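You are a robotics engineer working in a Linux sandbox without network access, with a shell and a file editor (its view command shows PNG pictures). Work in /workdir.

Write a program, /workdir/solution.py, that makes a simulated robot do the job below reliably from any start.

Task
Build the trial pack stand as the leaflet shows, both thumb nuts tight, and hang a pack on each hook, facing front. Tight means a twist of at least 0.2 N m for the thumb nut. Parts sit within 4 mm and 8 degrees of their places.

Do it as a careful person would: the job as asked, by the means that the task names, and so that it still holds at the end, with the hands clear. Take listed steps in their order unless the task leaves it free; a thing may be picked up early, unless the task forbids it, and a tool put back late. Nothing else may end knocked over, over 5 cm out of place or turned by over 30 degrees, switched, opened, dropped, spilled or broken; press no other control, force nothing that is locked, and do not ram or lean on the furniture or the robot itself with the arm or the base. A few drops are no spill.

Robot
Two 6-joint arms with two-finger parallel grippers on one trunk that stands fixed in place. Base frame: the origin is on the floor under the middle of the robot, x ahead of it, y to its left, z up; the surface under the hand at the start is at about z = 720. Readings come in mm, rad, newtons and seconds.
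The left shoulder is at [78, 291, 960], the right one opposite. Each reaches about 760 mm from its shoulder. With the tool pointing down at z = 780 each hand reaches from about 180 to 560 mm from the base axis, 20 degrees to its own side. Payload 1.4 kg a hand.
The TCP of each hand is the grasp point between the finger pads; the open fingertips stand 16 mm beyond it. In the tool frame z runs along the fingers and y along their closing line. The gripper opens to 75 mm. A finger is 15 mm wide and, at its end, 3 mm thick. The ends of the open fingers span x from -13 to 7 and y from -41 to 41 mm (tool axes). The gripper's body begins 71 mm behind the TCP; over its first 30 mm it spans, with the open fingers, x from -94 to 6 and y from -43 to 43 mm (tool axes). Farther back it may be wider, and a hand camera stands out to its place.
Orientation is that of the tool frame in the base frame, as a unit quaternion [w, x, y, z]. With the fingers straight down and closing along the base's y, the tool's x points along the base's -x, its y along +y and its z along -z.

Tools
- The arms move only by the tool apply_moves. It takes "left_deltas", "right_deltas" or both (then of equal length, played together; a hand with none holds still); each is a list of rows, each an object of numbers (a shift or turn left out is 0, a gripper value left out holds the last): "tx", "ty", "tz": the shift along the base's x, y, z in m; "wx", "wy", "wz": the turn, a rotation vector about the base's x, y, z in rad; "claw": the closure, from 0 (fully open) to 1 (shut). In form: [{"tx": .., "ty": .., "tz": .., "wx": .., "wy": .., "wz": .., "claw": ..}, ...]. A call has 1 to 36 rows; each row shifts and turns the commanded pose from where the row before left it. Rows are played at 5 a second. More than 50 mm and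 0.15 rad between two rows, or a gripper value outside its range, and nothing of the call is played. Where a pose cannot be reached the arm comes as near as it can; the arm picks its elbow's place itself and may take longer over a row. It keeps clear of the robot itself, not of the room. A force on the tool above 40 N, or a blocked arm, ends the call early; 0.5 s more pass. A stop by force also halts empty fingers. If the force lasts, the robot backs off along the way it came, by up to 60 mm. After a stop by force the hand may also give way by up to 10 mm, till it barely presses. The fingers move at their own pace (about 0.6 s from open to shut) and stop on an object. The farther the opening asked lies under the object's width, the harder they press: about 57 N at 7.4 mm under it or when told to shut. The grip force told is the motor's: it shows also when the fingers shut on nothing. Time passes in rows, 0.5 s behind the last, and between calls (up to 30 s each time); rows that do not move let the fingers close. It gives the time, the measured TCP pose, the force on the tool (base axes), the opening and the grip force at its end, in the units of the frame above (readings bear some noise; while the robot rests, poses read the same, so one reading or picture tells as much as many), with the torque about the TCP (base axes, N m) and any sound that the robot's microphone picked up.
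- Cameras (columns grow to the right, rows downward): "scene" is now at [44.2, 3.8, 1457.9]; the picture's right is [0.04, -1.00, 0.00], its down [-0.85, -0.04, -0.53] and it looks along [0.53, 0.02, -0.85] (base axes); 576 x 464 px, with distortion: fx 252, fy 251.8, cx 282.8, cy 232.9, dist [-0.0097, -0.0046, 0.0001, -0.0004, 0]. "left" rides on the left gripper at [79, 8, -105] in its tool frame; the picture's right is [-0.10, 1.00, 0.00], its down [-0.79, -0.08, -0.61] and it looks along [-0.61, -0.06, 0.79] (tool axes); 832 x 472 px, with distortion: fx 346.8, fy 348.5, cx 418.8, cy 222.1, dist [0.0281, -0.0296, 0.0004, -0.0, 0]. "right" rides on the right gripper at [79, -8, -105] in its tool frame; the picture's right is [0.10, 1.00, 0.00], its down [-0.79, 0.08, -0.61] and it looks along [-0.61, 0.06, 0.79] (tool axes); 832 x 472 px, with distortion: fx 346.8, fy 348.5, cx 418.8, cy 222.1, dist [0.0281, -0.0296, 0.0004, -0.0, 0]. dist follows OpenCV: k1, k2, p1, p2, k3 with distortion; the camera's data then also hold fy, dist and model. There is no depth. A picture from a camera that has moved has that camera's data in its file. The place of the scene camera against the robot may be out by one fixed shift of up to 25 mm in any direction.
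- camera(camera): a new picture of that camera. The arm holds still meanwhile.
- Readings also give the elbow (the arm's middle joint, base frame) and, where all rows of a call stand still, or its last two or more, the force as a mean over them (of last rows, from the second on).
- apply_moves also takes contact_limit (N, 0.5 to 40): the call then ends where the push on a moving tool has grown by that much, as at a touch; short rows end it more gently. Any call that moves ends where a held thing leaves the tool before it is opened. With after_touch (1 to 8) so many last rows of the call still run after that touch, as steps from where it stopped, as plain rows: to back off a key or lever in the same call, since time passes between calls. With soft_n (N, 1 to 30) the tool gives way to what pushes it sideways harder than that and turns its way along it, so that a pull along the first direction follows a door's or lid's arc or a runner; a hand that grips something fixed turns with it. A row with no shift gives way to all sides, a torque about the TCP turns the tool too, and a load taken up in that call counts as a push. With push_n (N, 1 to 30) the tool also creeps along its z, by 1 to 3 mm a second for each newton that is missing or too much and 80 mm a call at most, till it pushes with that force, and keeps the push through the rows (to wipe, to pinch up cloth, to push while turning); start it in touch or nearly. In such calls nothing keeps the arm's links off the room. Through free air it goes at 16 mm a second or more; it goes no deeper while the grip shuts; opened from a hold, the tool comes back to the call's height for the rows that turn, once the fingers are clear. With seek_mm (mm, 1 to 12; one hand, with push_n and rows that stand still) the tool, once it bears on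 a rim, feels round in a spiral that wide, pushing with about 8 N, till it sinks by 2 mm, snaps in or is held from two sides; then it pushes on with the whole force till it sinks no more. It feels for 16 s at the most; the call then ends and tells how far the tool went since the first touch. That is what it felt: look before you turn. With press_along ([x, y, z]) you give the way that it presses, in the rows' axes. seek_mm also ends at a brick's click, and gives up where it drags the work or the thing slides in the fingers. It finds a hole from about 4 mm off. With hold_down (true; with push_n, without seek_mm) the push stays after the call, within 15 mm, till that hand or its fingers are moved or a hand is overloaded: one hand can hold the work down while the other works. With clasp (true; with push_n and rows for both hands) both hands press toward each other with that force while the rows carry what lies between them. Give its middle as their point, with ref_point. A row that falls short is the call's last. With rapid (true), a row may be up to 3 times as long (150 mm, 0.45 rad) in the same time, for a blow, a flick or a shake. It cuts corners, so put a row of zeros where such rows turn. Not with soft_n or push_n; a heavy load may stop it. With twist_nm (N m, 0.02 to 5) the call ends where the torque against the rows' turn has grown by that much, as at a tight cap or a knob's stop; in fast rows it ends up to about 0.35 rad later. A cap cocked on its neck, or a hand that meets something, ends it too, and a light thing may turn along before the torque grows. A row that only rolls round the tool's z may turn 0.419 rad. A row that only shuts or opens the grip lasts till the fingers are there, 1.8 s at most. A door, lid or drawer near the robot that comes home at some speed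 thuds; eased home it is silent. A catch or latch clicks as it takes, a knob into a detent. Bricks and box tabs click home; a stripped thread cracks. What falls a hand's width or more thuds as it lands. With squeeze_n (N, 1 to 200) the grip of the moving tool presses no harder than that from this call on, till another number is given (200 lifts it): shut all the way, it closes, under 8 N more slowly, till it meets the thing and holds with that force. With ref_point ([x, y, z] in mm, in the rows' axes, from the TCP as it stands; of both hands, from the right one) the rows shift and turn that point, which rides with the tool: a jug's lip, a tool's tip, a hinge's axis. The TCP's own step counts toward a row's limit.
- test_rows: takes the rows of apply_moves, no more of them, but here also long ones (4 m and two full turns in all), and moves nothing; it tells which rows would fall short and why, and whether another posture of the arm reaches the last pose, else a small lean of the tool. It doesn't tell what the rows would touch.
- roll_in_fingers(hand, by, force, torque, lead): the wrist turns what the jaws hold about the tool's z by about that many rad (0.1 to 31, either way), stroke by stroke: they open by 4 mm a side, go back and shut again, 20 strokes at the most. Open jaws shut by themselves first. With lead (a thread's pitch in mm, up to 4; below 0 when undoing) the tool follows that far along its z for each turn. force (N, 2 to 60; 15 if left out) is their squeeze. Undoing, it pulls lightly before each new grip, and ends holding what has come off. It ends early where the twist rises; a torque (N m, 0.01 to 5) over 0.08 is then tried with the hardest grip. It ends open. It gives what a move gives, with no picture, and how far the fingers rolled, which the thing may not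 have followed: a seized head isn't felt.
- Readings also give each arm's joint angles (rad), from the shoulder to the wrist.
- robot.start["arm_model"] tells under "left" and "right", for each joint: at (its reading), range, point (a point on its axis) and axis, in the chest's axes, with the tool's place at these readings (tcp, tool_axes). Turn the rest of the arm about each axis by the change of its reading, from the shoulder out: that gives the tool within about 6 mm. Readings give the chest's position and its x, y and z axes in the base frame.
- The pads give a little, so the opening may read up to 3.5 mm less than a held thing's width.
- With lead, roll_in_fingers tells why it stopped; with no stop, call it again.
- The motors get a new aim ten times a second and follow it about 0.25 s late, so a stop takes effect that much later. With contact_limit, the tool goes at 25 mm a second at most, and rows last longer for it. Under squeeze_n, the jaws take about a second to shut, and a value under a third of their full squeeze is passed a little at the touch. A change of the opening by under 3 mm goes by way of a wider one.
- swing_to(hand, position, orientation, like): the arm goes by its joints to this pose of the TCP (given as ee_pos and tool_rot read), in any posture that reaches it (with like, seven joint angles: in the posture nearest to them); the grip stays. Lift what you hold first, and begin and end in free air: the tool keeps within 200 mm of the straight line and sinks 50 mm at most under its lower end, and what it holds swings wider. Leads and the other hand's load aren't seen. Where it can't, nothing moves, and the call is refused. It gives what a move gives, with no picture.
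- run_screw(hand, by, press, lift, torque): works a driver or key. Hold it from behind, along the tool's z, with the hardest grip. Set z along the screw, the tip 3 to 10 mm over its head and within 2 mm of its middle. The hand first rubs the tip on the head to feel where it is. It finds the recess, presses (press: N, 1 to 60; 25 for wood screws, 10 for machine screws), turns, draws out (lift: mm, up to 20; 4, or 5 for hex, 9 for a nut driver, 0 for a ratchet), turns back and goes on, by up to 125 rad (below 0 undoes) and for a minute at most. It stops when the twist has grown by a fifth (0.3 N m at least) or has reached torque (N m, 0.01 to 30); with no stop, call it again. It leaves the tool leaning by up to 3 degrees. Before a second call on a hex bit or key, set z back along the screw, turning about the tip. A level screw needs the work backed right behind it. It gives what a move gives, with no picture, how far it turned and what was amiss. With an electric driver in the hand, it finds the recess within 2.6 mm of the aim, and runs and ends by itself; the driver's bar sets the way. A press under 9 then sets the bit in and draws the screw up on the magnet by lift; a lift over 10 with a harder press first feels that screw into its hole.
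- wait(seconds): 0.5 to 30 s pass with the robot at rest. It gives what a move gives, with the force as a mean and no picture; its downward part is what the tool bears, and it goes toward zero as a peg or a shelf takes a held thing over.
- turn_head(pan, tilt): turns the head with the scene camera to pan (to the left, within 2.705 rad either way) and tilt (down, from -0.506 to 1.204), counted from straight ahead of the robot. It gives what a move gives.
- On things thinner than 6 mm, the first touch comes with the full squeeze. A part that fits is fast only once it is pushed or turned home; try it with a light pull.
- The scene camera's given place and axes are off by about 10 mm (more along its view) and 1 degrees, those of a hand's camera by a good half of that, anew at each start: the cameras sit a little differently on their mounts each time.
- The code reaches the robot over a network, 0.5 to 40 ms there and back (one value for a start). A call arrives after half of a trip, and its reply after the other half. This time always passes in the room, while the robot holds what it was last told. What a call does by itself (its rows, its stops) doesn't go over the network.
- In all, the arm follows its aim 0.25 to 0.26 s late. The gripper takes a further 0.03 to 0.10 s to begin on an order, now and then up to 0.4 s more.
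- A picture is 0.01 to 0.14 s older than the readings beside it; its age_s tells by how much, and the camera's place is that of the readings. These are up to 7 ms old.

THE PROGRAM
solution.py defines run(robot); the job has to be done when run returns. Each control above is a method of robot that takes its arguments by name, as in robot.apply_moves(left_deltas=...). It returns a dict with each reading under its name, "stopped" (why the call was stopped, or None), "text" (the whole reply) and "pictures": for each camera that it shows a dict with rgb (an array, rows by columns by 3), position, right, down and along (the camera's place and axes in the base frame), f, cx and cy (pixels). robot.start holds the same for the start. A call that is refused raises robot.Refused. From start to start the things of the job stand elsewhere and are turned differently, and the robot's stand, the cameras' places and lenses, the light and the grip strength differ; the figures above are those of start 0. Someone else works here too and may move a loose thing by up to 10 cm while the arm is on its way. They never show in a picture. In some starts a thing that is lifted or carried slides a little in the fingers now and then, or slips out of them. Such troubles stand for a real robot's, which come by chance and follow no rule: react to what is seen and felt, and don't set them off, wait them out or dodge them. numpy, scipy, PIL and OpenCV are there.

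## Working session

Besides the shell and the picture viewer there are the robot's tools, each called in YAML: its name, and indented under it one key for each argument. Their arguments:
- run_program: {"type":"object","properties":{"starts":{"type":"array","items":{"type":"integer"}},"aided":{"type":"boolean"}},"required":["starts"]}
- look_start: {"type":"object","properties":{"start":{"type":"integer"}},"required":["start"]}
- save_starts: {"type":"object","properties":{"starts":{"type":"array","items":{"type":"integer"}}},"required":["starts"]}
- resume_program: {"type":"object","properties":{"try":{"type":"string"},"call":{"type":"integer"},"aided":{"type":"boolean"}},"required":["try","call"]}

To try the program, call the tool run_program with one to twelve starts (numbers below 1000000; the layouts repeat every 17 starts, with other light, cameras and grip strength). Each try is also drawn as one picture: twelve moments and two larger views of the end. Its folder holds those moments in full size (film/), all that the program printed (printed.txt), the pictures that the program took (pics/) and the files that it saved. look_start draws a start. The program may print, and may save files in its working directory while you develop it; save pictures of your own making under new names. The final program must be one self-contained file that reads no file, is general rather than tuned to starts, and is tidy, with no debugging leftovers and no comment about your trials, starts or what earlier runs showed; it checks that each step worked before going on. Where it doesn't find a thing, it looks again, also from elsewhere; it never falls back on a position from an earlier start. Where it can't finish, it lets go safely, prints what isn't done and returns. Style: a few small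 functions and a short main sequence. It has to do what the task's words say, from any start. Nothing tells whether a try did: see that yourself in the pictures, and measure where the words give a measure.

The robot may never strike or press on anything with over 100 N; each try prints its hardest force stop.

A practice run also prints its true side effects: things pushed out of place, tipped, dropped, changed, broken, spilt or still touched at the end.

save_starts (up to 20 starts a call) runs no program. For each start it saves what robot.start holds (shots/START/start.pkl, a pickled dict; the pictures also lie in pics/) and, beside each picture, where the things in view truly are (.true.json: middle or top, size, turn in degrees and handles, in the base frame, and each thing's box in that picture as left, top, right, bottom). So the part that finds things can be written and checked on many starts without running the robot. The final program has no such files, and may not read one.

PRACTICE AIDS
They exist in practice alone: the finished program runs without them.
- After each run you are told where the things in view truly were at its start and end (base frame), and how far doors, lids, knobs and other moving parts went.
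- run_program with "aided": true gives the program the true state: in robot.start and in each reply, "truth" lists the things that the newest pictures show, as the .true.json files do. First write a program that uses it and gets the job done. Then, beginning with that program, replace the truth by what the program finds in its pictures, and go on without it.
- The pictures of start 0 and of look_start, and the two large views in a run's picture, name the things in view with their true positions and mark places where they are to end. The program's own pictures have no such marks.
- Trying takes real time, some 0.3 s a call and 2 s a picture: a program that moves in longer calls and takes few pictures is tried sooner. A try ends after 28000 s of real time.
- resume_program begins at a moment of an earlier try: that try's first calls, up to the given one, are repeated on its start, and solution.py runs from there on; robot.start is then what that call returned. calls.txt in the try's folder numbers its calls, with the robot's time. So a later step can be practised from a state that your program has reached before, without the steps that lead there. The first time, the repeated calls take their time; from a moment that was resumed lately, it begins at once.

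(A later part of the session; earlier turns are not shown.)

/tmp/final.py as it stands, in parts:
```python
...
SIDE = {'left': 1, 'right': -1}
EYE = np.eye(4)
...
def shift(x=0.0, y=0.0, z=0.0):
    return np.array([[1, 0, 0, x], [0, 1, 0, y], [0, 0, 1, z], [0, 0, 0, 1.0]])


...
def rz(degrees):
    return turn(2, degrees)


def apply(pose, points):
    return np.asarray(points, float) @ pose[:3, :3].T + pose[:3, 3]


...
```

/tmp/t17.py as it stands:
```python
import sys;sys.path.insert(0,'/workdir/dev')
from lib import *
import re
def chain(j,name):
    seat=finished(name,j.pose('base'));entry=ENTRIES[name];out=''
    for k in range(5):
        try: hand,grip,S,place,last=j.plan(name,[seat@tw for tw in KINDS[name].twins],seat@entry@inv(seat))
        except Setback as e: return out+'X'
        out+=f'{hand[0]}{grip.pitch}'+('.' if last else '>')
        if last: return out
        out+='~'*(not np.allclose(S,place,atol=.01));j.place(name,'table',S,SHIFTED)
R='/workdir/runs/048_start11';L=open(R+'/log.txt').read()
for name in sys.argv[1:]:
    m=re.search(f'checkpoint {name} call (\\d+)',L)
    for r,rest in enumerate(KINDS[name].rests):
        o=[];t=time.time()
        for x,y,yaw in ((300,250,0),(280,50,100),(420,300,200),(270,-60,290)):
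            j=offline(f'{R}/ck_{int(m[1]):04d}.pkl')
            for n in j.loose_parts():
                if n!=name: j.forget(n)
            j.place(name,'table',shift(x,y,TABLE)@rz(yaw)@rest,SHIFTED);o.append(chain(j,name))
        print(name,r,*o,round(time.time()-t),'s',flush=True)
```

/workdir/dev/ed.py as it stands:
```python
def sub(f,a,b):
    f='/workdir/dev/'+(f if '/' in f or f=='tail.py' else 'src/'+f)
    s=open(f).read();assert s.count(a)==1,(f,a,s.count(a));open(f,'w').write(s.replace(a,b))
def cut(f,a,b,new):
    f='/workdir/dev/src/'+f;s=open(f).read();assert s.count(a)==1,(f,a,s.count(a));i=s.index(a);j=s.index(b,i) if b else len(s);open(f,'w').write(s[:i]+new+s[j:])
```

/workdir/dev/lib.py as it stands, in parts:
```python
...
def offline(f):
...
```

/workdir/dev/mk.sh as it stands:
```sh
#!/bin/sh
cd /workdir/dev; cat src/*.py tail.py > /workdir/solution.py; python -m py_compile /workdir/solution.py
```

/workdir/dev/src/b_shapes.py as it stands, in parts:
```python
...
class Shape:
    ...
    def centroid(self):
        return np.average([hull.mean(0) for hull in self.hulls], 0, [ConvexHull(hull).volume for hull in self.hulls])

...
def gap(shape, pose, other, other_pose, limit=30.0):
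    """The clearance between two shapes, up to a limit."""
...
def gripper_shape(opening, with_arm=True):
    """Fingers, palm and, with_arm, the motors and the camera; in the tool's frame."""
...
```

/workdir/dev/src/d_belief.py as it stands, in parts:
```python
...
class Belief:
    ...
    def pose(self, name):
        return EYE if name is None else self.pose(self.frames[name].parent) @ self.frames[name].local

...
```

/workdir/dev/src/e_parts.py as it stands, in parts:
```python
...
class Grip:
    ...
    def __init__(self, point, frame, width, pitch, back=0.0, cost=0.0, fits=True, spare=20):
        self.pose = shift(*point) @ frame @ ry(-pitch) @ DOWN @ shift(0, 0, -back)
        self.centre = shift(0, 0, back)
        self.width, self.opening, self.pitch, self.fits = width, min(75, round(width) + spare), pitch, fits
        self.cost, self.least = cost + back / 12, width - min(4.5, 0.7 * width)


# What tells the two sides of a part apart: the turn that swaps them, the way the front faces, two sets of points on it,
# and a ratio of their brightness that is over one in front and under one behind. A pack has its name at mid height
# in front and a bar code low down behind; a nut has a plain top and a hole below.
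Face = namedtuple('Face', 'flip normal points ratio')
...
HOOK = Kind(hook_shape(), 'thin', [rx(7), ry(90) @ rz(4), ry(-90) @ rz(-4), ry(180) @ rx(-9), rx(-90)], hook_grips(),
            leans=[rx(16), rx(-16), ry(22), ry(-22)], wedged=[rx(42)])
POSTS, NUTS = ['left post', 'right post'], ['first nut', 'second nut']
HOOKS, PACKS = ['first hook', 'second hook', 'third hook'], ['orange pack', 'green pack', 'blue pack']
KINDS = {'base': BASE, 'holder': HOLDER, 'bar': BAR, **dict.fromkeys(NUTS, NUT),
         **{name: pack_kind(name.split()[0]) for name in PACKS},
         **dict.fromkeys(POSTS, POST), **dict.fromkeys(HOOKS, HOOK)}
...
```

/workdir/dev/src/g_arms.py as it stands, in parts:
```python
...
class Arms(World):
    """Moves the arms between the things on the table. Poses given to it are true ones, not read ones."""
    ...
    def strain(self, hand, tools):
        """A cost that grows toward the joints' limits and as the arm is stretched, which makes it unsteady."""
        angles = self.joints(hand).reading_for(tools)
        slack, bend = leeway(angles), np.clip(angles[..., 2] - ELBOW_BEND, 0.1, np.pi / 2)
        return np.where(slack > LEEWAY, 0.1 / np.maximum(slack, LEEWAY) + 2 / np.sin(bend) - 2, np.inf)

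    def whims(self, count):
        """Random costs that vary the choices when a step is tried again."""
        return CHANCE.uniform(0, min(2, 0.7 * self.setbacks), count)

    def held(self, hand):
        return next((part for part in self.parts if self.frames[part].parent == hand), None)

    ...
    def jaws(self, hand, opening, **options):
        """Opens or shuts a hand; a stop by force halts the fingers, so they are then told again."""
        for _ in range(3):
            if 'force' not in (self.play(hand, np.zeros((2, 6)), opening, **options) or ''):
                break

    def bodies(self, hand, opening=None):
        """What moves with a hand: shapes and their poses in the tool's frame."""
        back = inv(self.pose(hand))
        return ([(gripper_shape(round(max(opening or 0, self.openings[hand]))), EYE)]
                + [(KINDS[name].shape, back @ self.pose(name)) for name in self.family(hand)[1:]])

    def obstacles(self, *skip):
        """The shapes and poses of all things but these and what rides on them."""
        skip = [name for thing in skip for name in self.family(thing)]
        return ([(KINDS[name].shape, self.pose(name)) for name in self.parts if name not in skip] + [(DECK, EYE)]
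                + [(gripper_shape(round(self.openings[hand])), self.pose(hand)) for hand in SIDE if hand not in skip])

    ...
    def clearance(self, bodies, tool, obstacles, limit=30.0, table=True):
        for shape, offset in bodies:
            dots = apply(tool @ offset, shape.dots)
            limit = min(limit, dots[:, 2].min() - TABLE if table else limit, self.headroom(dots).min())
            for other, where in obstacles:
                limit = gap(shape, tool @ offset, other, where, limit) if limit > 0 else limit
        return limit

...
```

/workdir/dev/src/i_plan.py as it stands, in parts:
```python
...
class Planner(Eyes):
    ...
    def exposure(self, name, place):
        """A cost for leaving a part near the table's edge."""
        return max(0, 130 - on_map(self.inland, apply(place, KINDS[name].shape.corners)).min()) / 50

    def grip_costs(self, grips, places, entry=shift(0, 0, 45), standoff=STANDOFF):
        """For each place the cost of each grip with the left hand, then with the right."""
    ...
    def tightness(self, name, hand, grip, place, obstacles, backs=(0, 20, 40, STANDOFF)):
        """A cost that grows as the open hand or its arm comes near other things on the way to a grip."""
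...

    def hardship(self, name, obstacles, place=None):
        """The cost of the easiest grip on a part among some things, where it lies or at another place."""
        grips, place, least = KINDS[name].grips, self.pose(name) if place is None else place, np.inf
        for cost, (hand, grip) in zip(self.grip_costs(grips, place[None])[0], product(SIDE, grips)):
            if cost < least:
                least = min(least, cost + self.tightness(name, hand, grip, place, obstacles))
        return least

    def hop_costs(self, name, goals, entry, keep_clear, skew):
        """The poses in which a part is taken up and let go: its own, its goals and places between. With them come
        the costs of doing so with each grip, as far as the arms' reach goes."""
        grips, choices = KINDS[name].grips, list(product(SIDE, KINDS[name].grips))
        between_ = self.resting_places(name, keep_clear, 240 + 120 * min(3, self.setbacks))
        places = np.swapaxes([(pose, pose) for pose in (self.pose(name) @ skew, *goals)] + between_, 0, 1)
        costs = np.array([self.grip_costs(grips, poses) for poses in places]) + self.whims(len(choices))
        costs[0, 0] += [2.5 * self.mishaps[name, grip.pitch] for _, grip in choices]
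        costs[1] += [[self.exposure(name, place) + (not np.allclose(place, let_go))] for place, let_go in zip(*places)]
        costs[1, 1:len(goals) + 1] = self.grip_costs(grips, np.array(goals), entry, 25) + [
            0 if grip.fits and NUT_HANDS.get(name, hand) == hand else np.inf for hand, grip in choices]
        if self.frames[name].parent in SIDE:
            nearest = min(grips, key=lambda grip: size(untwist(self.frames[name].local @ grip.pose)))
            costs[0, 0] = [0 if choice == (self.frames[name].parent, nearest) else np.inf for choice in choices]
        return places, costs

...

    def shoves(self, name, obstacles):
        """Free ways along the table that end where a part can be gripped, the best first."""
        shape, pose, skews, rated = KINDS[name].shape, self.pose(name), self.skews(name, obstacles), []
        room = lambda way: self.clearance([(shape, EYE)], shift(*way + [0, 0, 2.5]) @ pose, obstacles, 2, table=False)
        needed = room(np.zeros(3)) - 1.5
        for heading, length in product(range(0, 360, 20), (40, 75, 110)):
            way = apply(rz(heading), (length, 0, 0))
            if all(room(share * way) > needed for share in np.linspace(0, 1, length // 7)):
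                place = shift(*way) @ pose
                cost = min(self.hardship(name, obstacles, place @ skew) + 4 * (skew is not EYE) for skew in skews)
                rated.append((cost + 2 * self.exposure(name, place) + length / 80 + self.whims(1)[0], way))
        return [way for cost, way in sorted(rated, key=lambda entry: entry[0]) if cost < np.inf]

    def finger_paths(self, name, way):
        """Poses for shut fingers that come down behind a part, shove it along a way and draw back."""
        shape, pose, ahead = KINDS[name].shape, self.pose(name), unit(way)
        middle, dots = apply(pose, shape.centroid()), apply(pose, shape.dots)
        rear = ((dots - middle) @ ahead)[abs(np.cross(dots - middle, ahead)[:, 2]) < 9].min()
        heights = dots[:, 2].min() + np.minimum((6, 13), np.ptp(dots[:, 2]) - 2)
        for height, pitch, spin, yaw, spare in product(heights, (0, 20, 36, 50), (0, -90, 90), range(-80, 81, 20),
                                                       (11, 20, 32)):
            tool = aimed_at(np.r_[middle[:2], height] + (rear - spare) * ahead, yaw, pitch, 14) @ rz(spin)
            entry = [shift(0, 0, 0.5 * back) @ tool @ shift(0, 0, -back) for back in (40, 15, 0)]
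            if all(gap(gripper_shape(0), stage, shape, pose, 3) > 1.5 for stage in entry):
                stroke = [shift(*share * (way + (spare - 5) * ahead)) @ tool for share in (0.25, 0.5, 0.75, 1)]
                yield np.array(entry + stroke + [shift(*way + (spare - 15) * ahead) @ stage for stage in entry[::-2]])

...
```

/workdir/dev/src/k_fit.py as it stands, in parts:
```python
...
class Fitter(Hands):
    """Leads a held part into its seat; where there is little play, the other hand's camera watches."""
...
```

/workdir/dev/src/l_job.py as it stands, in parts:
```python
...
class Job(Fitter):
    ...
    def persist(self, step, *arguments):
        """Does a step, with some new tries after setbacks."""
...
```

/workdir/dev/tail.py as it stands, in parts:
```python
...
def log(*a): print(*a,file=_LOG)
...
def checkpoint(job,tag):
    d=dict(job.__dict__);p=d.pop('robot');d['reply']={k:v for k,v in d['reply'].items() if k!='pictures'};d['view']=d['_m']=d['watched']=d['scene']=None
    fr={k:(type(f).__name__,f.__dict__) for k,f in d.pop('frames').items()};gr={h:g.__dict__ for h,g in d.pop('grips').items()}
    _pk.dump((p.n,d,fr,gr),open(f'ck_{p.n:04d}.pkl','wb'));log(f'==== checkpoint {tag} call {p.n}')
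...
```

```bash
cd /workdir/dev; cat > /tmp/e.py <<'EOF'
from ed import sub, cut
sub('e_parts.py','''        self.cost, self.least = cost + back / 12, width - min(4.5, 0.7 * width)
''','''        self.cost, self.least = cost + back / 12, width - min(4.5, 0.7 * width)

    def skew_cost(self, skew):
        """Only across a narrow side do the jaws turn a part into line with them."""
        return 0 if skew is EYE else 4 if self.width < 15 else np.inf
''')
cut('i_plan.py','    def hardship(self, name, obstacles, place=None):','    def hop_costs(','''    def hardship(self, name, obstacles, moved=EYE, skew=EYE):
        """The cost of the easiest grip on a part among some things."""
        grips, place, least = KINDS[name].grips, moved @ self.pose(name) @ skew, np.inf
        for cost, (hand, grip) in zip(self.grip_costs(grips, place[None])[0], product(SIDE, grips)):
            cost += grip.skew_cost(skew)
            if cost < least:
                least = min(least, cost + self.tightness(name, hand, grip, place, obstacles))
        return least

''')
sub('i_plan.py','costs[0, 0] += [2.5 * self.mishaps[name, grip.pitch] for _, grip in choices]','costs[0, 0] += [2.5 * self.mishaps[name, grip.pitch] + grip.skew_cost(skew) for _, grip in choices]')
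sub('i_plan.py','''                place = shift(*way) @ pose
                cost = min(self.hardship(name, obstacles, place @ skew) + 4 * (skew is not EYE) for skew in skews)
                rated.append((cost + 2 * self.exposure(name, place) + length / 80 + self.whims(1)[0], way))
''','''                cost = min(self.hardship(name, obstacles, shift(*way), skew) for skew in skews) + self.whims(1)[0]
                rated.append((cost + 2 * self.exposure(name, shift(*way) @ pose) + length / 80, way))
''')
EOF
PYTHONPATH=. python3 /tmp/e.py; (timeout 250 python3 mc.py bar 60 > /tmp/mc_bar.txt 2>&1 &) ; timeout 200 python3 mc.py 'first hook' 3 > /tmp/mc_post.txt 2>&1; sleep 75; cat /tmp/mc_bar.txt /tmp/mc_post.txt
cat > script.py <<'EOF'
rng=np.random.default_rng(int(abs(robot.start['left_ee_pos'][0])*10+abs(robot.start['right_ee_pos'][1])*1000))
drops=[str(rng.choice(POSTS)),'bar','bar','first hook','second hook'];log('DROPS',drops)
_f=Arms.follow;_p=Fitter.present;armed=[0]
def present(job,hand):
    armed[0]=1
    try: _p(job,hand)
    finally: armed[0]=0
def follow(job,hand,path,**o):
    name=job.held(hand)
    if name in drops and armed[0] and 'opening' in o:
        drops.remove(name);k=int(rng.integers(1,len(path)+1))
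        _f(job,hand,path[:k]);log('STAGED DROP',name,job.pose(name)[:3,3]);print('staged drop',name,job.pose(name)[:3,3])
        job.jaws(hand,min(75,job.openings[hand]+22));job.jaws(hand,0)
        return 'the held thing left the tool'
    return _f(job,hand,path,**o)
Arms.follow=follow;Fitter.present=present
with suppress(Setback):
    for step in ('survey','take_stock','set_base','clear_stand'): checkpoint(job,step);job.persist(getattr(job,step))
    for name in POSTS+['bar']+HOOKS[:2]: job.persist(job.fit,name);print('OK',name)
EOF
./mk.sh; rm -rf ../runs/0[0-4]*/raw_* ../runs/0[0-4]*/ov_*; df -h /workdir | tail -1; mkdir -p bak/src_066; cp src/* bak/src_066/
```

```text
9 start105 rest 4 base-rel [-28.  50.  20.] ok skew[-26.   0.   0.] left p30 w6 c3 8s
10 start106 rest 4 base-rel [209. 223.  13.] ok skew[-26.   0.   0.] right p0 w6 c3 7s
22 start114 rest 4 base-rel [-20.  91.  12.] ok skew[-26.   0.   0.] left p0 w6 c3 9s
31 start115 rest 4 base-rel [-136.  100.   12.] ok skew[-26.   0.   0.] left p0 w6 c3 8s
37 start110 rest 4 base-rel [162. 106.  13.] ok skew[-26.   0.   0.] left p30 w6 c3 7s
38 start114 rest 2 base-rel [304.  94.  20.] push [13. 74.  0.] 4s
0 start104 rest 3 base-rel [ 60. 138.  10.] push [38. 14.  0.] 9s
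1 start105 rest 2 base-rel [76. 70. 17.] push [ 38. -14.   0.] 18s
2 start106 rest 2 base-rel [12. 34. 17.] push [-84.  71.   0.] 14s
3 start104 rest real base-rel [50. 69. 11.] FAIL 11s
4 start106 rest real base-rel [-7. 61. 12.] FAIL 12s
third hook 2 of 3 maxrss 170
/dev/vda        252G   15G   67G  18% /
```

```bash
cd /workdir/dev; cat > /tmp/e.py <<'EOF'
from ed import sub, cut
cut('i_plan.py','    def shoves(self, name, obstacles):','    def finger_paths(','''    def shoves(self, name, obstacles):
        """Free ways along the table that take a part to or toward a place where it can be gripped, the best first."""
        shape, pose, skews = KINDS[name].shape, self.pose(name), self.skews(name, obstacles)
        room = lambda way: self.clearance([(shape, EYE)], shift(*way + [0, 0, 2.5]) @ pose, obstacles, 2, table=False)
        needed = room(np.zeros(3)) - 1.5
        ways = [apply(rz(heading), (length, 0, 0)) for heading, length in product(range(0, 360, 20), (40, 75, 110))]
        ways = [way for way in ways if all(room(share * way) > needed for share in np.linspace(0, 1, 12))]
        goals = [(way, min(self.hardship(name, obstacles, shift(*way), skew) for skew in skews) + norm(way) / 80
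                  + 2 * self.exposure(name, shift(*way) @ pose) + self.whims(1)[0]) for way in ways]
        costs = [min(cost + norm(goal - way) / 4 for goal, cost in goals if norm(goal - way) < norm(goal)) for way in ways]
        return [ways[index] for index in np.argsort(costs) if costs[index] < np.inf]

''')
EOF
PYTHONPATH=. python3 /tmp/e.py;  timeout 200 python3 mc.py 'first hook' 0; ./mk.sh; cp src/* bak/src_066/
```

```text
0 start104 rest real base-rel [50. 69. 11.] FAIL 26s
1 start106 rest real base-rel [-7. 61. 12.] push [ 31. -26.   0.] 23s
third hook 1 of 0 maxrss 170
```

```bash
cd /workdir/dev; cat > /tmp/t.py <<'EOF'
from lib import *
job=offline('/workdir/runs/065_start104/ck_0916.pkl');name='third hook';job.setbacks=1
ob=job.obstacles(name,*SIDE);bodies=[(gripper_shape(0),EYE)]
print(apply(inv(job.pose('base')),apply(job.pose(name),HOOK.shape.centroid())),job.parts)
for way in job.shoves(name,ob)[:8]:
    c=Counter()
    for path,hand in product(job.finger_paths(name,way),SIDE):
        if job.strain(hand,path).max()>=5: c['strain']+=1;continue
        for i,tool in enumerate(path):
            if job.clearance(bodies,tool,[],3)<=1.5: c['table',i]+=1;break
            bad=[n for n in job.parts if n!=name and gap(bodies[0][0],tool,KINDS[n].shape,job.pose(n),3)<=1.5]
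            if bad: c[bad[0],i]+=1;break
        else: c['arm']+=1
    print(way.round(),dict(c))
EOF
PYTHONPATH=. python3 /tmp/t.py
```

```text
Traceback (most recent call last):
  File "/tmp/t.py", line 1, in <module>
    from lib import *
  File "/workdir/dev/lib.py", line 3, in <module>
    for _f in sorted(_g.glob(_d+'/src/*.py')): exec(compile(open(_f).read(),_f,'exec'))
                                               ~~~~^^^^^^^^^^^^^^^^^^^^^^^^^^^^^^^^^^^^
  File "/workdir/dev/src/a_geo.py", line 14, in <module>
    import cv2
ModuleNotFoundError: No module named 'cv2'
```

```bash
cd /workdir/dev; echo $PYTHONPATH; cp /tmp/t.py t17.py; python3 t17.py
```

```text
[65.9 82.9 11.2] ['base', 'holder', 'bar', 'first nut', 'second nut', 'orange pack', 'green pack', 'blue pack', 'left post', 'right post', 'first hook', 'second hook', 'third hook']
[110.   0.   0.] {'strain': 793, ('bar', 0): 296, ('second hook', 0): 23, ('bar', 1): 4, ('second nut', 0): 4, ('base', 2): 11, ('base', 1): 3, ('first hook', 0): 3, ('right post', 1): 6, ('right post', 0): 6, ('right post', 3): 3, ('base', 3): 3, ('holder', 3): 1}
[103.  38.   0.] {'strain': 821, ('bar', 0): 295, ('second hook', 0): 23, ('base', 2): 10, ('bar', 1): 4, ('second nut', 0): 4, ('right post', 0): 17, ('first hook', 0): 3, ('base', 1): 7, ('right post', 3): 4, ('right post', 1): 4, ('holder', 3): 2}
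[ 20. -35.   0.] {'strain': 588, ('bar', 0): 575, ('first hook', 0): 30, ('second hook', 0): 41, ('base', 2): 21, ('right post', 0): 5, ('left post', 1): 5, ('first hook', 1): 1}
[ 31. -26.   0.] {'strain': 566, ('bar', 0): 536, ('first hook', 0): 30, ('second hook', 0): 44, ('right post', 1): 19, ('base', 2): 27, ('right post', 0): 3, ('bar', 1): 4, ('right post', 5): 1}
[  7. -39.   0.] {'strain': 539, ('bar', 0): 376, ('bar', 1): 10, ('second hook', 0): 4, ('first hook', 0): 3}
[ -7. -39.   0.] {'strain': 558, ('second hook', 5): 3, ('bar', 1): 11, ('second nut', 0): 3, ('bar', 0): 388, ('table', 2): 1, ('second hook', 0): 1, ('right post', 5): 1}
[ 38. -14.   0.] {'strain': 587, ('bar', 0): 460, ('second hook', 0): 31, ('right post', 1): 8, ('bar', 1): 6, ('base', 2): 15, ('first hook', 0): 4, ('right post', 0): 4, ('second nut', 0): 3, ('right post', 3): 2, ('right post', 2): 2, ('right post', 4): 1, ('base', 3): 1}
[75.  0.  0.] {'strain': 722, ('bar', 0): 365, ('second hook', 0): 23, ('second nut', 0): 6, ('bar', 1): 4, ('base', 2): 11, ('base', 1): 3, ('first hook', 0): 3, ('right post', 1): 6, ('right post', 0): 6, ('right post', 3): 4, ('base', 3): 2, ('holder', 3): 1}
```

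run_program:
  starts: [104,105,106,108,109,110,111,112,114,115,118,120]
  aided: true

```text
start 104: the program ran to its end; ended at 2844 s after 1324 calls; force stops 0; side effects: hooks hook on the floor; picture: runs/066_start104/film.png
truly, at the start (base frame, mm): stand base middle [598.0, 98.0, 739.0], turned -93.0 degrees; stand post middle [608.0, -122.0, 809.0], turned -75.0 degrees; stand post middle [629.0, -199.0, 809.0], turned -75.0 degrees; crossbar middle [412.0, 43.0, 731.0], turned -89.0 degrees; display hook middle [514.0, -135.0, 755.0], turned -75.0 degrees; vitamin d pack middle [614.0, 373.0, 767.0], turned -100.0 degrees; display hook middle [528.0, -185.0, 755.0], turned -75.0 degrees; probiotic pack middle [410.0, 213.0, 767.0], turned -5.0 degrees; display hook middle [542.0, -235.0, 755.0], turned -75.0 degrees; melatonin pack middle [477.0, 252.0, 767.0], turned 174.0 degrees; thumb nut middle [351.0, 219.0, 728.0], turned 6.0 degrees; thumb nut middle [351.0, 29.0, 728.0], turned 71.0 degrees; magnesium bottle middle [375.0, -425.0, 764.0], turned -80.0 degrees; biotin bottle middle [405.0, -340.0, 758.0], turned -105.0 degrees; turmeric bottle middle [465.0, -425.0, 763.0], turned -65.0 degrees; brown carton left bottom flap middle [395.0, -580.0, 728.0], turned to 0.0 degrees (shut 90.0, open 0.0)
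truly, at the end (base frame, mm): stand base middle [403.0, 31.0, 739.0], turned -98.0 degrees; stand post middle [449.0, 148.0, 807.0], turned -8.0 degrees; stand post middle [417.0, -94.0, 807.0], turned -8.0 degrees; crossbar middle [434.0, 27.0, 869.0], turned -98.0 degrees; display hook middle [415.0, 104.0, 868.0], turned -98.0 degrees; vitamin d pack middle [614.0, 373.0, 767.0], turned -100.0 degrees; probiotic pack middle [463.0, 399.0, 767.0], turned 14.0 degrees; display hook middle [551.0, -241.0, 755.0], turned -71.0 degrees; melatonin pack middle [482.0, 310.0, 730.0], turned 175.0 degrees; thumb nut middle [351.0, 219.0, 728.0], turned 6.0 degrees; thumb nut middle [409.0, -207.0, 728.0], turned 82.0 degrees; magnesium bottle middle [375.0, -425.0, 764.0], turned -80.0 degrees; brown carton left bottom flap middle [395.0, -580.0, 728.0], turned to 0.0 degrees (shut 90.0, open 0.0); brown carton front bottom flap middle [391.0, -610.0, 722.0], turned to 0.0 degrees (shut 90.0, open 0.0); biotin bottle middle [405.0, -340.0, 758.0], turned -105.0 degrees; turmeric bottle middle [465.0, -425.0, 763.0], turned -65.0 degrees
truly, parts that move: brown carton left bottom flap turns from 90 (shut) to 0 (open) degrees: 0 at the start, 0 to 0 on the way, 0 at the end; brown carton front bottom flap turns from 90 (shut) to 0 (open) degrees: 0 at the start, 0 to 0 on the way, 0 at the end
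OK left post
staged drop right post [ 540.6 -132.5  830.1]
Setback: the arm was stopped: the held thing left the tool.
OK right post
staged drop bar [465.4  61.6 953.8]
Setback: the arm was stopped: the held thing left the tool.
staged drop bar [515.4  29.  903. ]
Setback: the arm was stopped: the held thing left the tool.
OK bar
staged drop first hook [527.7 -19.7 957.2]
Setback: the arm was stopped: the held thing left the tool.
Setback: the arm was stopped: stopped in row 23 (left hand): the held thing left the tool; the commanded pose is now the measured one.
OK first hook
staged drop second hook [ 445.6  -58.4 1000.5]
Setback: the arm was stopped: the held thing left the tool.
Setback: the second hook cannot be found.
Setback: the second hook cannot be found.
Setback: the second hook cannot be found.
Setback: there is no way to take the second hook to its place.
Setback: there is no way to take the second hook to its place.
Setback: the second hook cannot be found.
Setback: the second hook cannot be found.
calls 1324 time 5974

start 105: the program ran to its end; ended at 1759 s after 993 calls; force stops 0; side effects: none; picture: runs/066_start105/film.png
truly, at the start (base frame, mm): stand base middle [505.0, -27.0, 739.0], turned -64.0 degrees; stand post middle [494.0, -257.0, 809.0], turned -72.0 degrees; stand post middle [519.0, -334.0, 809.0], turned -72.0 degrees; crossbar middle [334.0, -37.0, 731.0], turned -91.0 degrees; display hook middle [402.0, -275.0, 755.0], turned -72.0 degrees; vitamin d pack middle [372.0, 294.0, 767.0], turned 41.0 degrees; display hook middle [418.0, -324.0, 755.0], turned -72.0 degrees; probiotic pack middle [363.0, 215.0, 767.0], turned 92.0 degrees; display hook middle [434.0, -374.0, 755.0], turned -72.0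 degrees; melatonin pack middle [537.0, 168.0, 767.0], turned 164.0 degrees; thumb nut middle [290.0, 136.0, 728.0], turned 79.0 degrees; thumb nut middle [279.0, 46.0, 728.0], turned -37.0 degrees; biotin bottle middle [305.0, -490.0, 758.0], turned -105.0 degrees; magnesium bottle middle [275.0, -575.0, 764.0], turned -80.0 degrees; turmeric bottle middle [365.0, -575.0, 763.0], turned -65.0 degrees; ginkgo bottle middle [405.0, -490.0, 761.0], turned -90.0 degrees
truly, at the end (base frame, mm): stand base middle [399.0, 3.0, 739.0], turned -90.0 degrees; stand post middle [429.0, 125.0, 807.0], turned 90.0 degrees; stand post middle [429.0, -119.0, 807.0], turned -90.0 degrees; crossbar middle [428.0, 3.0, 870.0], turned -90.0 degrees; vitamin d pack middle [372.0, 294.0, 767.0], turned 41.0 degrees; display hook middle [444.0, -59.0, 733.0], turned -114.0 degrees; probiotic pack middle [363.0, 215.0, 767.0], turned 92.0 degrees; display hook middle [434.0, -374.0, 755.0], turned -72.0 degrees; melatonin pack middle [537.0, 168.0, 767.0], turned 164.0 degrees; thumb nut middle [427.0, 242.0, 728.0], turned 52.0 degrees; thumb nut middle [279.0, 46.0, 728.0], turned -37.0 degrees; magnesium bottle middle [275.0, -575.0, 764.0], turned -80.0 degrees; biotin bottle middle [305.0, -490.0, 758.0], turned -105.0 degrees; turmeric bottle middle [365.0, -575.0, 763.0], turned -65.0 degrees; ginkgo bottle middle [405.0, -490.0, 761.0], turned -90.0 degrees; parts holder middle [450.0, -314.0, 742.0], turned -72.0 degrees
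staged drop left post [514.8 -54.2 808.9]
Setback: the arm was stopped: the held thing left the tool.
OK left post
OK right post
staged drop bar [ 307.5 -179.5  798.3]
Setback: the arm was stopped: the held thing left the tool.
staged drop bar [431.1   5.3 995.8]
Setback: the arm was stopped: the held thing left the tool.
OK bar
staged drop first hook [316.1  15.4 964. ]
Setback: the arm was stopped: the held thing left the tool.
Setback: there is no way to take the first hook to its place.
Setback: there is no way to take the first hook to its place.
OK first hook
staged drop second hook [425.1 -32.  979.8]
Setback: the arm was stopped: the held thing left the tool.
Setback: there is no way to take the second hook to its place.
Setback: there is no way to take the second hook to its place.
Setback: there is no way to take the second hook to its place.
Setback: there is no way to take the second hook to its place.
Setback: there is no way to take the second hook to its place.
Setback: there is no way to take the second hook to its place.
Setback: there is no way to take the second hook to its place.
calls 993 time 4446

start 106: the program ran to its end; ended at 1441 s after 734 calls; force stops 0; side effects: none; picture: runs/066_start106/film.png
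truly, at the start (base frame, mm): stand base middle [554.0, 56.0, 739.0], turned -178.0 degrees; stand post middle [451.0, -173.0, 809.0], turned -113.0 degrees; stand post middle [420.0, -247.0, 809.0], turned -113.0 degrees; crossbar middle [373.0, 76.0, 731.0], turned -91.0 degrees; display hook middle [370.0, -125.0, 755.0], turned -113.0 degrees; vitamin d pack middle [487.0, 305.0, 767.0], turned -77.0 degrees; display hook middle [350.0, -173.0, 755.0], turned -113.0 degrees; probiotic pack middle [420.0, 317.0, 767.0], turned -78.0 degrees; display hook middle [329.0, -220.0, 755.0], turned -113.0 degrees; melatonin pack middle [431.0, 215.0, 767.0], turned -83.0 degrees; thumb nut middle [305.0, 89.0, 728.0], turned 104.0 degrees; thumb nut middle [303.0, 1.0, 728.0], turned 14.0 degrees; parts holder middle [380.0, -186.0, 742.0], turned -113.0 degrees; biotin bottle middle [355.0, -390.0, 758.0], turned -105.0 degrees; ginkgo bottle middle [455.0, -390.0, 761.0], turned -90.0 degrees; magnesium bottle middle [325.0, -475.0, 764.0], turned -80.0 degrees
truly, at the end (base frame, mm): stand base middle [404.0, 63.0, 739.0], turned -104.0 degrees; stand post middle [462.0, 175.0, 807.0], turned -104.0 degrees; stand post middle [404.0, -62.0, 807.0], turned -14.0 degrees; crossbar middle [433.0, 57.0, 870.0], turned -104.0 degrees; display hook middle [473.0, -40.0, 731.0], turned -101.0 degrees; vitamin d pack middle [487.0, 305.0, 767.0], turned -77.0 degrees; display hook middle [350.0, -173.0, 755.0], turned -113.0 degrees; probiotic pack middle [420.0, 317.0, 767.0], turned -78.0 degrees; display hook middle [329.0, -220.0, 755.0], turned -113.0 degrees; melatonin pack middle [548.0, 279.0, 767.0], turned -79.0 degrees; thumb nut middle [344.0, 377.0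, 728.0], turned -139.0 degrees; thumb nut middle [277.0, -54.0, 728.0], turned 10.0 degrees; parts holder middle [380.0, -186.0, 742.0], turned -113.0 degrees; biotin bottle middle [355.0, -390.0, 758.0], turned -105.0 degrees; ginkgo bottle middle [455.0, -390.0, 761.0], turned -90.0 degrees; magnesium bottle middle [325.0, -475.0, 764.0], turned -80.0 degrees
truly, parts that move: brown carton left bottom flap turns from 90 (shut) to 0 (open) degrees: 0 at the start, 0 to 0 on the way, 0 at the end; brown carton front bottom flap turns from 90 (shut) to 0 (open) degrees: 0 at the start, 0 to 0 on the way, 0 at the end
Setback: the second nut is not where it was.
staged drop left post [460.6 174.7 789.1]
Setback: the arm was stopped: the held thing left the tool.
OK left post
OK right post
staged drop bar [504.2   3.9 901.1]
Setback: the arm was stopped: the held thing left the tool.
staged drop bar [487.4   8.9 908.6]
Setback: the arm was stopped: the held thing left the tool.
OK bar
staged drop first hook [ 449.3  -37.  1004.5]
Setback: the arm was stopped: the held thing left the tool.
Setback: there is no way to take the first hook to its place.
Setback: there is no way to take the first hook to its place.
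Setback: there is no way to take the first hook to its place.
Setback: there is no way to take the first hook to its place.
Setback: there is no way to take the first hook to its place.
Setback: there is no way to take the first hook to its place.
Setback: there is no way to take the first hook to its place.
calls 734 time 3886

start 108: the program ran to its end; ended at 1681 s after 950 calls; force stops 0; side effects: none; picture: runs/066_start108/film.png
truly, at the start (base frame, mm): stand base middle [534.0, 56.0, 739.0], turned -77.0 degrees; stand post middle [599.0, -209.0, 809.0], turned -109.0 degrees; stand post middle [572.0, -285.0, 809.0], turned -109.0 degrees; crossbar middle [380.0, 13.0, 731.0], turned -86.0 degrees; display hook middle [515.0, -167.0, 755.0], turned -109.0 degrees; vitamin d pack middle [441.0, 312.0, 767.0], turned 89.0 degrees; display hook middle [498.0, -216.0, 755.0], turned -109.0 degrees; probiotic pack middle [365.0, 264.0, 767.0], turned -134.0 degrees; display hook middle [480.0, -265.0, 755.0], turned -109.0 degrees; thumb nut middle [308.0, 1.0, 728.0], turned 18.0 degrees; thumb nut middle [328.0, -137.0, 728.0], turned -96.0 degrees; magnesium bottle middle [325.0, -475.0, 764.0], turned -80.0 degrees; turmeric bottle middle [415.0, -475.0, 763.0], turned -65.0 degrees; biotin bottle middle [355.0, -390.0, 758.0], turned -105.0 degrees; ginkgo bottle middle [455.0, -390.0, 761.0], turned -90.0 degrees; cranberry bottle middle [505.0, -475.0, 762.0], turned -98.0 degrees
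truly, at the end (base frame, mm): stand base middle [420.0, 35.0, 739.0], turned -96.0 degrees; stand post middle [463.0, 153.0, 807.0], turned -6.0 degrees; stand post middle [437.0, -89.0, 807.0], turned -96.0 degrees; crossbar middle [450.0, 31.0, 869.0], turned -96.0 degrees; display hook middle [430.0, 107.0, 868.0], turned -96.0 degrees; vitamin d pack middle [441.0, 312.0, 767.0], turned 89.0 degrees; display hook middle [422.0, 33.0, 868.0], turned -96.0 degrees; probiotic pack middle [365.0, 264.0, 767.0], turned -134.0 degrees; display hook middle [480.0, -265.0, 755.0], turned -110.0 degrees; melatonin pack middle [505.0, 302.0, 767.0], turned -111.0 degrees; thumb nut middle [308.0, 1.0, 728.0], turned 18.0 degrees; thumb nut middle [328.0, -137.0, 728.0], turned -96.0 degrees; magnesium bottle middle [325.0, -475.0, 764.0], turned -80.0 degrees; biotin bottle middle [355.0, -390.0, 758.0], turned -105.0 degrees; parts holder middle [529.0, -227.0, 742.0], turned -110.0 degrees; leaflet middle [799.0, 42.0, 853.0], turned -92.0 degrees
truly, parts that move: brown carton left bottom flap turns from 90 (shut) to 0 (open) degrees: 0 at the start, 0 to 0 on the way, 0 at the end; brown carton front bottom flap turns from 90 (shut) to 0 (open) degrees: 0 at the start, 0 to 0 on the way, 0 at the end
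OK left post
staged drop right post [ 561.9 -262.8  827.2]
Setback: the arm was stopped: the held thing left the tool.
OK right post
staged drop bar [530.4 361.  879.4]
Setback: the arm was stopped: the held thing left the tool.
staged drop bar [450.7 221.8 897.9]
Setback: the arm was stopped: the held thing left the tool.
OK bar
staged drop first hook [532.2 -67.7 945.4]
Setback: the arm was stopped: the held thing left the tool.
OK first hook
staged drop second hook [ 517.3 -130.3  950.9]
Setback: the arm was stopped: the held thing left the tool.
Setback: there is no way to take the second hook to its place.
Setback: there is no way to take the second hook to its place.
Setback: the second hook is not where it was.
OK second hook
calls 950 time 3872

start 109: the program ran to its end; ended at 3864 s after 1254 calls; force stops 1, the hardest at 40 N; side effects: none; picture: runs/066_start109/film.png
truly, at the start (base frame, mm): stand base middle [420.0, 123.0, 739.0], turned 80.0 degrees; stand post middle [471.0, -107.0, 809.0], turned -66.0 degrees; stand post middle [504.0, -179.0, 809.0], turned -66.0 degrees; crossbar middle [274.0, 142.0, 731.0], turned -81.0 degrees; display hook middle [347.0, -83.0, 727.0], turned -141.0 degrees; vitamin d pack middle [391.0, 462.0, 767.0], turned -15.0 degrees; display hook middle [402.0, -182.0, 755.0], turned -66.0 degrees; probiotic pack middle [196.0, 243.0, 767.0], turned -45.0 degrees; display hook middle [424.0, -229.0, 755.0], turned -66.0 degrees; melatonin pack middle [426.0, 312.0, 767.0], turned -94.0 degrees; thumb nut middle [205.0, 139.0, 728.0], turned -4.0 degrees; thumb nut middle [249.0, -34.0, 728.0], turned -143.0 degrees; parts holder middle [433.0, -168.0, 742.0], turned -66.0 degrees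; ginkgo bottle middle [355.0, -340.0, 761.0], turned -90.0 degrees; biotin bottle middle [255.0, -340.0, 758.0], turned -105.0 degrees; leaflet middle [658.0, 26.0, 853.0], turned -89.0 degrees
truly, at the end (base frame, mm): stand base middle [404.0, 107.0, 739.0], turned -107.0 degrees; stand post middle [468.0, 215.0, 807.0], turned -16.0 degrees; stand post middle [397.0, -18.0, 807.0], turned -17.0 degrees; crossbar middle [396.0, 109.0, 737.0], turned -104.0 degrees; display hook middle [347.0, -83.0, 727.0], turned -141.0 degrees; vitamin d pack middle [391.0, 462.0, 767.0], turned -15.0 degrees; display hook middle [402.0, -182.0, 755.0], turned -65.0 degrees; probiotic pack middle [196.0, 243.0, 767.0], turned -45.0 degrees; display hook middle [424.0, -229.0, 755.0], turned -65.0 degrees; melatonin pack middle [262.0, 30.0, 767.0], turned 152.0 degrees; thumb nut middle [205.0, 139.0, 728.0], turned -4.0 degrees; thumb nut middle [249.0, -34.0, 728.0], turned -143.0 degrees; parts holder middle [433.0, -168.0, 742.0], turned -65.0 degrees; leaflet middle [666.0, 37.0, 853.0], turned -88.0 degrees; address label middle [530.0, -385.0, 795.0], turned -90.0 degrees; label feeder middle [556.0, -385.0, 757.0], turned -90.0 degrees
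truly, parts that move: brown carton left bottom flap turns from 90 (shut) to 0 (open) degrees: 0 at the start, 0 to 0 on the way, 0 at the end; brown carton front bottom flap turns from 90 (shut) to 0 (open) degrees: 0 at the start, 0 to 0 on the way, 0 at the end
staged drop left post [463.4 212.6 896.8]
Setback: the arm was stopped: the held thing left the tool.
Setback: there is no way to take the left post to its place.
OK left post
OK right post
staged drop bar [ 368.6  117.3 1001.5]
Setback: the arm was stopped: the held thing left the tool.
Setback: the bar is not where it was.
Setback: the bar cannot be found.
Setback: the bar cannot be found.
Setback: there is no way to take the bar to its place.
Setback: there is no way to take the bar to its place.
Setback: the fingers did not close on the bar as they should.
Setback: there is no way to take the bar to its place.
calls 1254 time 8367

start 110: the program ran to its end; ended at 2809 s after 849 calls; force stops 0; side effects: none; picture: runs/066_start110/film.png
truly, at the start (base frame, mm): stand base middle [457.0, 142.0, 739.0], turned -76.0 degrees; stand post middle [393.0, -140.0, 809.0], turned -110.0 degrees; stand post middle [366.0, -215.0, 809.0], turned -110.0 degrees; crossbar middle [326.0, 101.0, 731.0], turned -90.0 degrees; display hook middle [309.0, -97.0, 755.0], turned -110.0 degrees; vitamin d pack middle [361.0, 362.0, 767.0], turned -82.0 degrees; display hook middle [291.0, -146.0, 755.0], turned -110.0 degrees; probiotic pack middle [239.0, 233.0, 767.0], turned -90.0 degrees; display hook middle [274.0, -195.0, 755.0], turned -110.0 degrees; melatonin pack middle [475.0, 379.0, 767.0], turned -116.0 degrees; thumb nut middle [249.0, 302.0, 728.0], turned 77.0 degrees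; thumb nut middle [232.0, 120.0, 728.0], turned -70.0 degrees; parts holder middle [323.0, -157.0, 742.0], turned -110.0 degrees; biotin bottle middle [305.0, -340.0, 758.0], turned -105.0 degrees; ginkgo bottle middle [405.0, -340.0, 761.0], turned -90.0 degrees; magnesium bottle middle [275.0, -425.0, 764.0], turned -80.0 degrees
truly, at the end (base frame, mm): stand base middle [409.0, 73.0, 739.0], turned -105.0 degrees; stand post middle [469.0, 183.0, 807.0], turned -15.0 degrees; stand post middle [407.0, -53.0, 807.0], turned -14.0 degrees; crossbar middle [388.0, 143.0, 739.0], turned -100.0 degrees; display hook middle [309.0, -97.0, 755.0], turned -110.0 degrees; vitamin d pack middle [361.0, 362.0, 767.0], turned -82.0 degrees; display hook middle [291.0, -146.0, 755.0], turned -110.0 degrees; probiotic pack middle [239.0, 233.0, 767.0], turned -90.0 degrees; display hook middle [274.0, -195.0, 755.0], turned -110.0 degrees; melatonin pack middle [475.0, 379.0, 767.0], turned -116.0 degrees; thumb nut middle [249.0, 302.0, 728.0], turned 77.0 degrees; thumb nut middle [232.0, 120.0, 728.0], turned -70.0 degrees; parts holder middle [323.0, -157.0, 742.0], turned -110.0 degrees; magnesium bottle middle [275.0, -425.0, 764.0], turned -80.0 degrees; brown carton left bottom flap middle [295.0, -580.0, 728.0], turned to 0.0 degrees (shut 90.0, open 0.0); brown carton front bottom flap middle [291.0, -610.0, 722.0], turned to 0.0 degrees (shut 90.0, open 0.0)
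truly, parts that move: brown carton left bottom flap turns from 90 (shut) to 0 (open) degrees: 0 at the start, 0 to 0 on the way, 0 at the end; brown carton front bottom flap turns from 90 (shut) to 0 (open) degrees: 0 at the start, 0 to 0 on the way, 0 at the end
staged drop left post [456.4  -4.9 840.5]
Setback: the arm was stopped: the held thing left the tool.
OK left post
OK right post
staged drop bar [387.1 141.9 852.7]
Setback: the arm was stopped: the held thing left the tool.
Setback: the bar cannot be found.
Setback: the bar cannot be found.
Setback: the bar cannot be found.
Setback: the bar cannot be found.
Setback: there is no way to take the bar to its place.
Setback: the bar cannot be found.
Setback: the bar cannot be found.
calls 849 time 7143

start 111: the program ran to its end; ended at 2025 s after 990 calls; force stops 0; side effects: none; picture: runs/066_start111/film.png
truly, at the start (base frame, mm): stand base middle [544.0, 116.0, 739.0], turned -102.0 degrees; stand post middle [522.0, -89.0, 809.0], turned -79.0 degrees; stand post middle [537.0, -168.0, 809.0], turned -79.0 degrees; crossbar middle [315.0, 39.0, 731.0], turned -81.0 degrees; display hook middle [395.0, -65.0, 731.0], turned 40.0 degrees; vitamin d pack middle [263.0, 409.0, 767.0], turned -119.0 degrees; display hook middle [437.0, -146.0, 755.0], turned -79.0 degrees; probiotic pack middle [305.0, 240.0, 767.0], turned -90.0 degrees; display hook middle [447.0, -197.0, 755.0], turned -79.0 degrees; melatonin pack middle [373.0, 319.0, 767.0], turned 48.0 degrees; thumb nut middle [240.0, 327.0, 728.0], turned -22.0 degrees; thumb nut middle [243.0, 115.0, 728.0], turned 99.0 degrees; turmeric bottle middle [365.0, -425.0, 763.0], turned -65.0 degrees; magnesium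 bottle middle [275.0, -425.0, 764.0], turned -80.0 degrees; cranberry bottle middle [455.0, -425.0, 762.0], turned -98.0 degrees; ginkgo bottle middle [405.0, -340.0, 761.0], turned -90.0 degrees
truly, at the end (base frame, mm): stand base middle [406.0, 97.0, 739.0], turned -107.0 degrees; stand post middle [470.0, 204.0, 807.0], turned -17.0 degrees; stand post middle [398.0, -29.0, 807.0], turned -17.0 degrees; crossbar middle [435.0, 88.0, 869.0], turned -107.0 degrees; display hook middle [429.0, 166.0, 868.0], turned -107.0 degrees; vitamin d pack middle [263.0, 409.0, 767.0], turned -119.0 degrees; display hook middle [556.0, -122.0, 734.0], turned -79.0 degrees; probiotic pack middle [305.0, 240.0, 767.0], turned -90.0 degrees; display hook middle [306.0, -169.0, 730.0], turned -74.0 degrees; melatonin pack middle [373.0, 319.0, 767.0], turned 48.0 degrees; thumb nut middle [240.0, 327.0, 728.0], turned -22.0 degrees; thumb nut middle [243.0, 115.0, 728.0], turned 99.0 degrees; parts holder middle [470.0, -140.0, 742.0], turned -79.0 degrees; ginkgo bottle middle [405.0, -340.0, 761.0], turned -90.0 degrees; address label middle [580.0, -385.0, 795.0], turned -90.0 degrees; label feeder middle [606.0, -385.0, 757.0], turned -90.0 degrees
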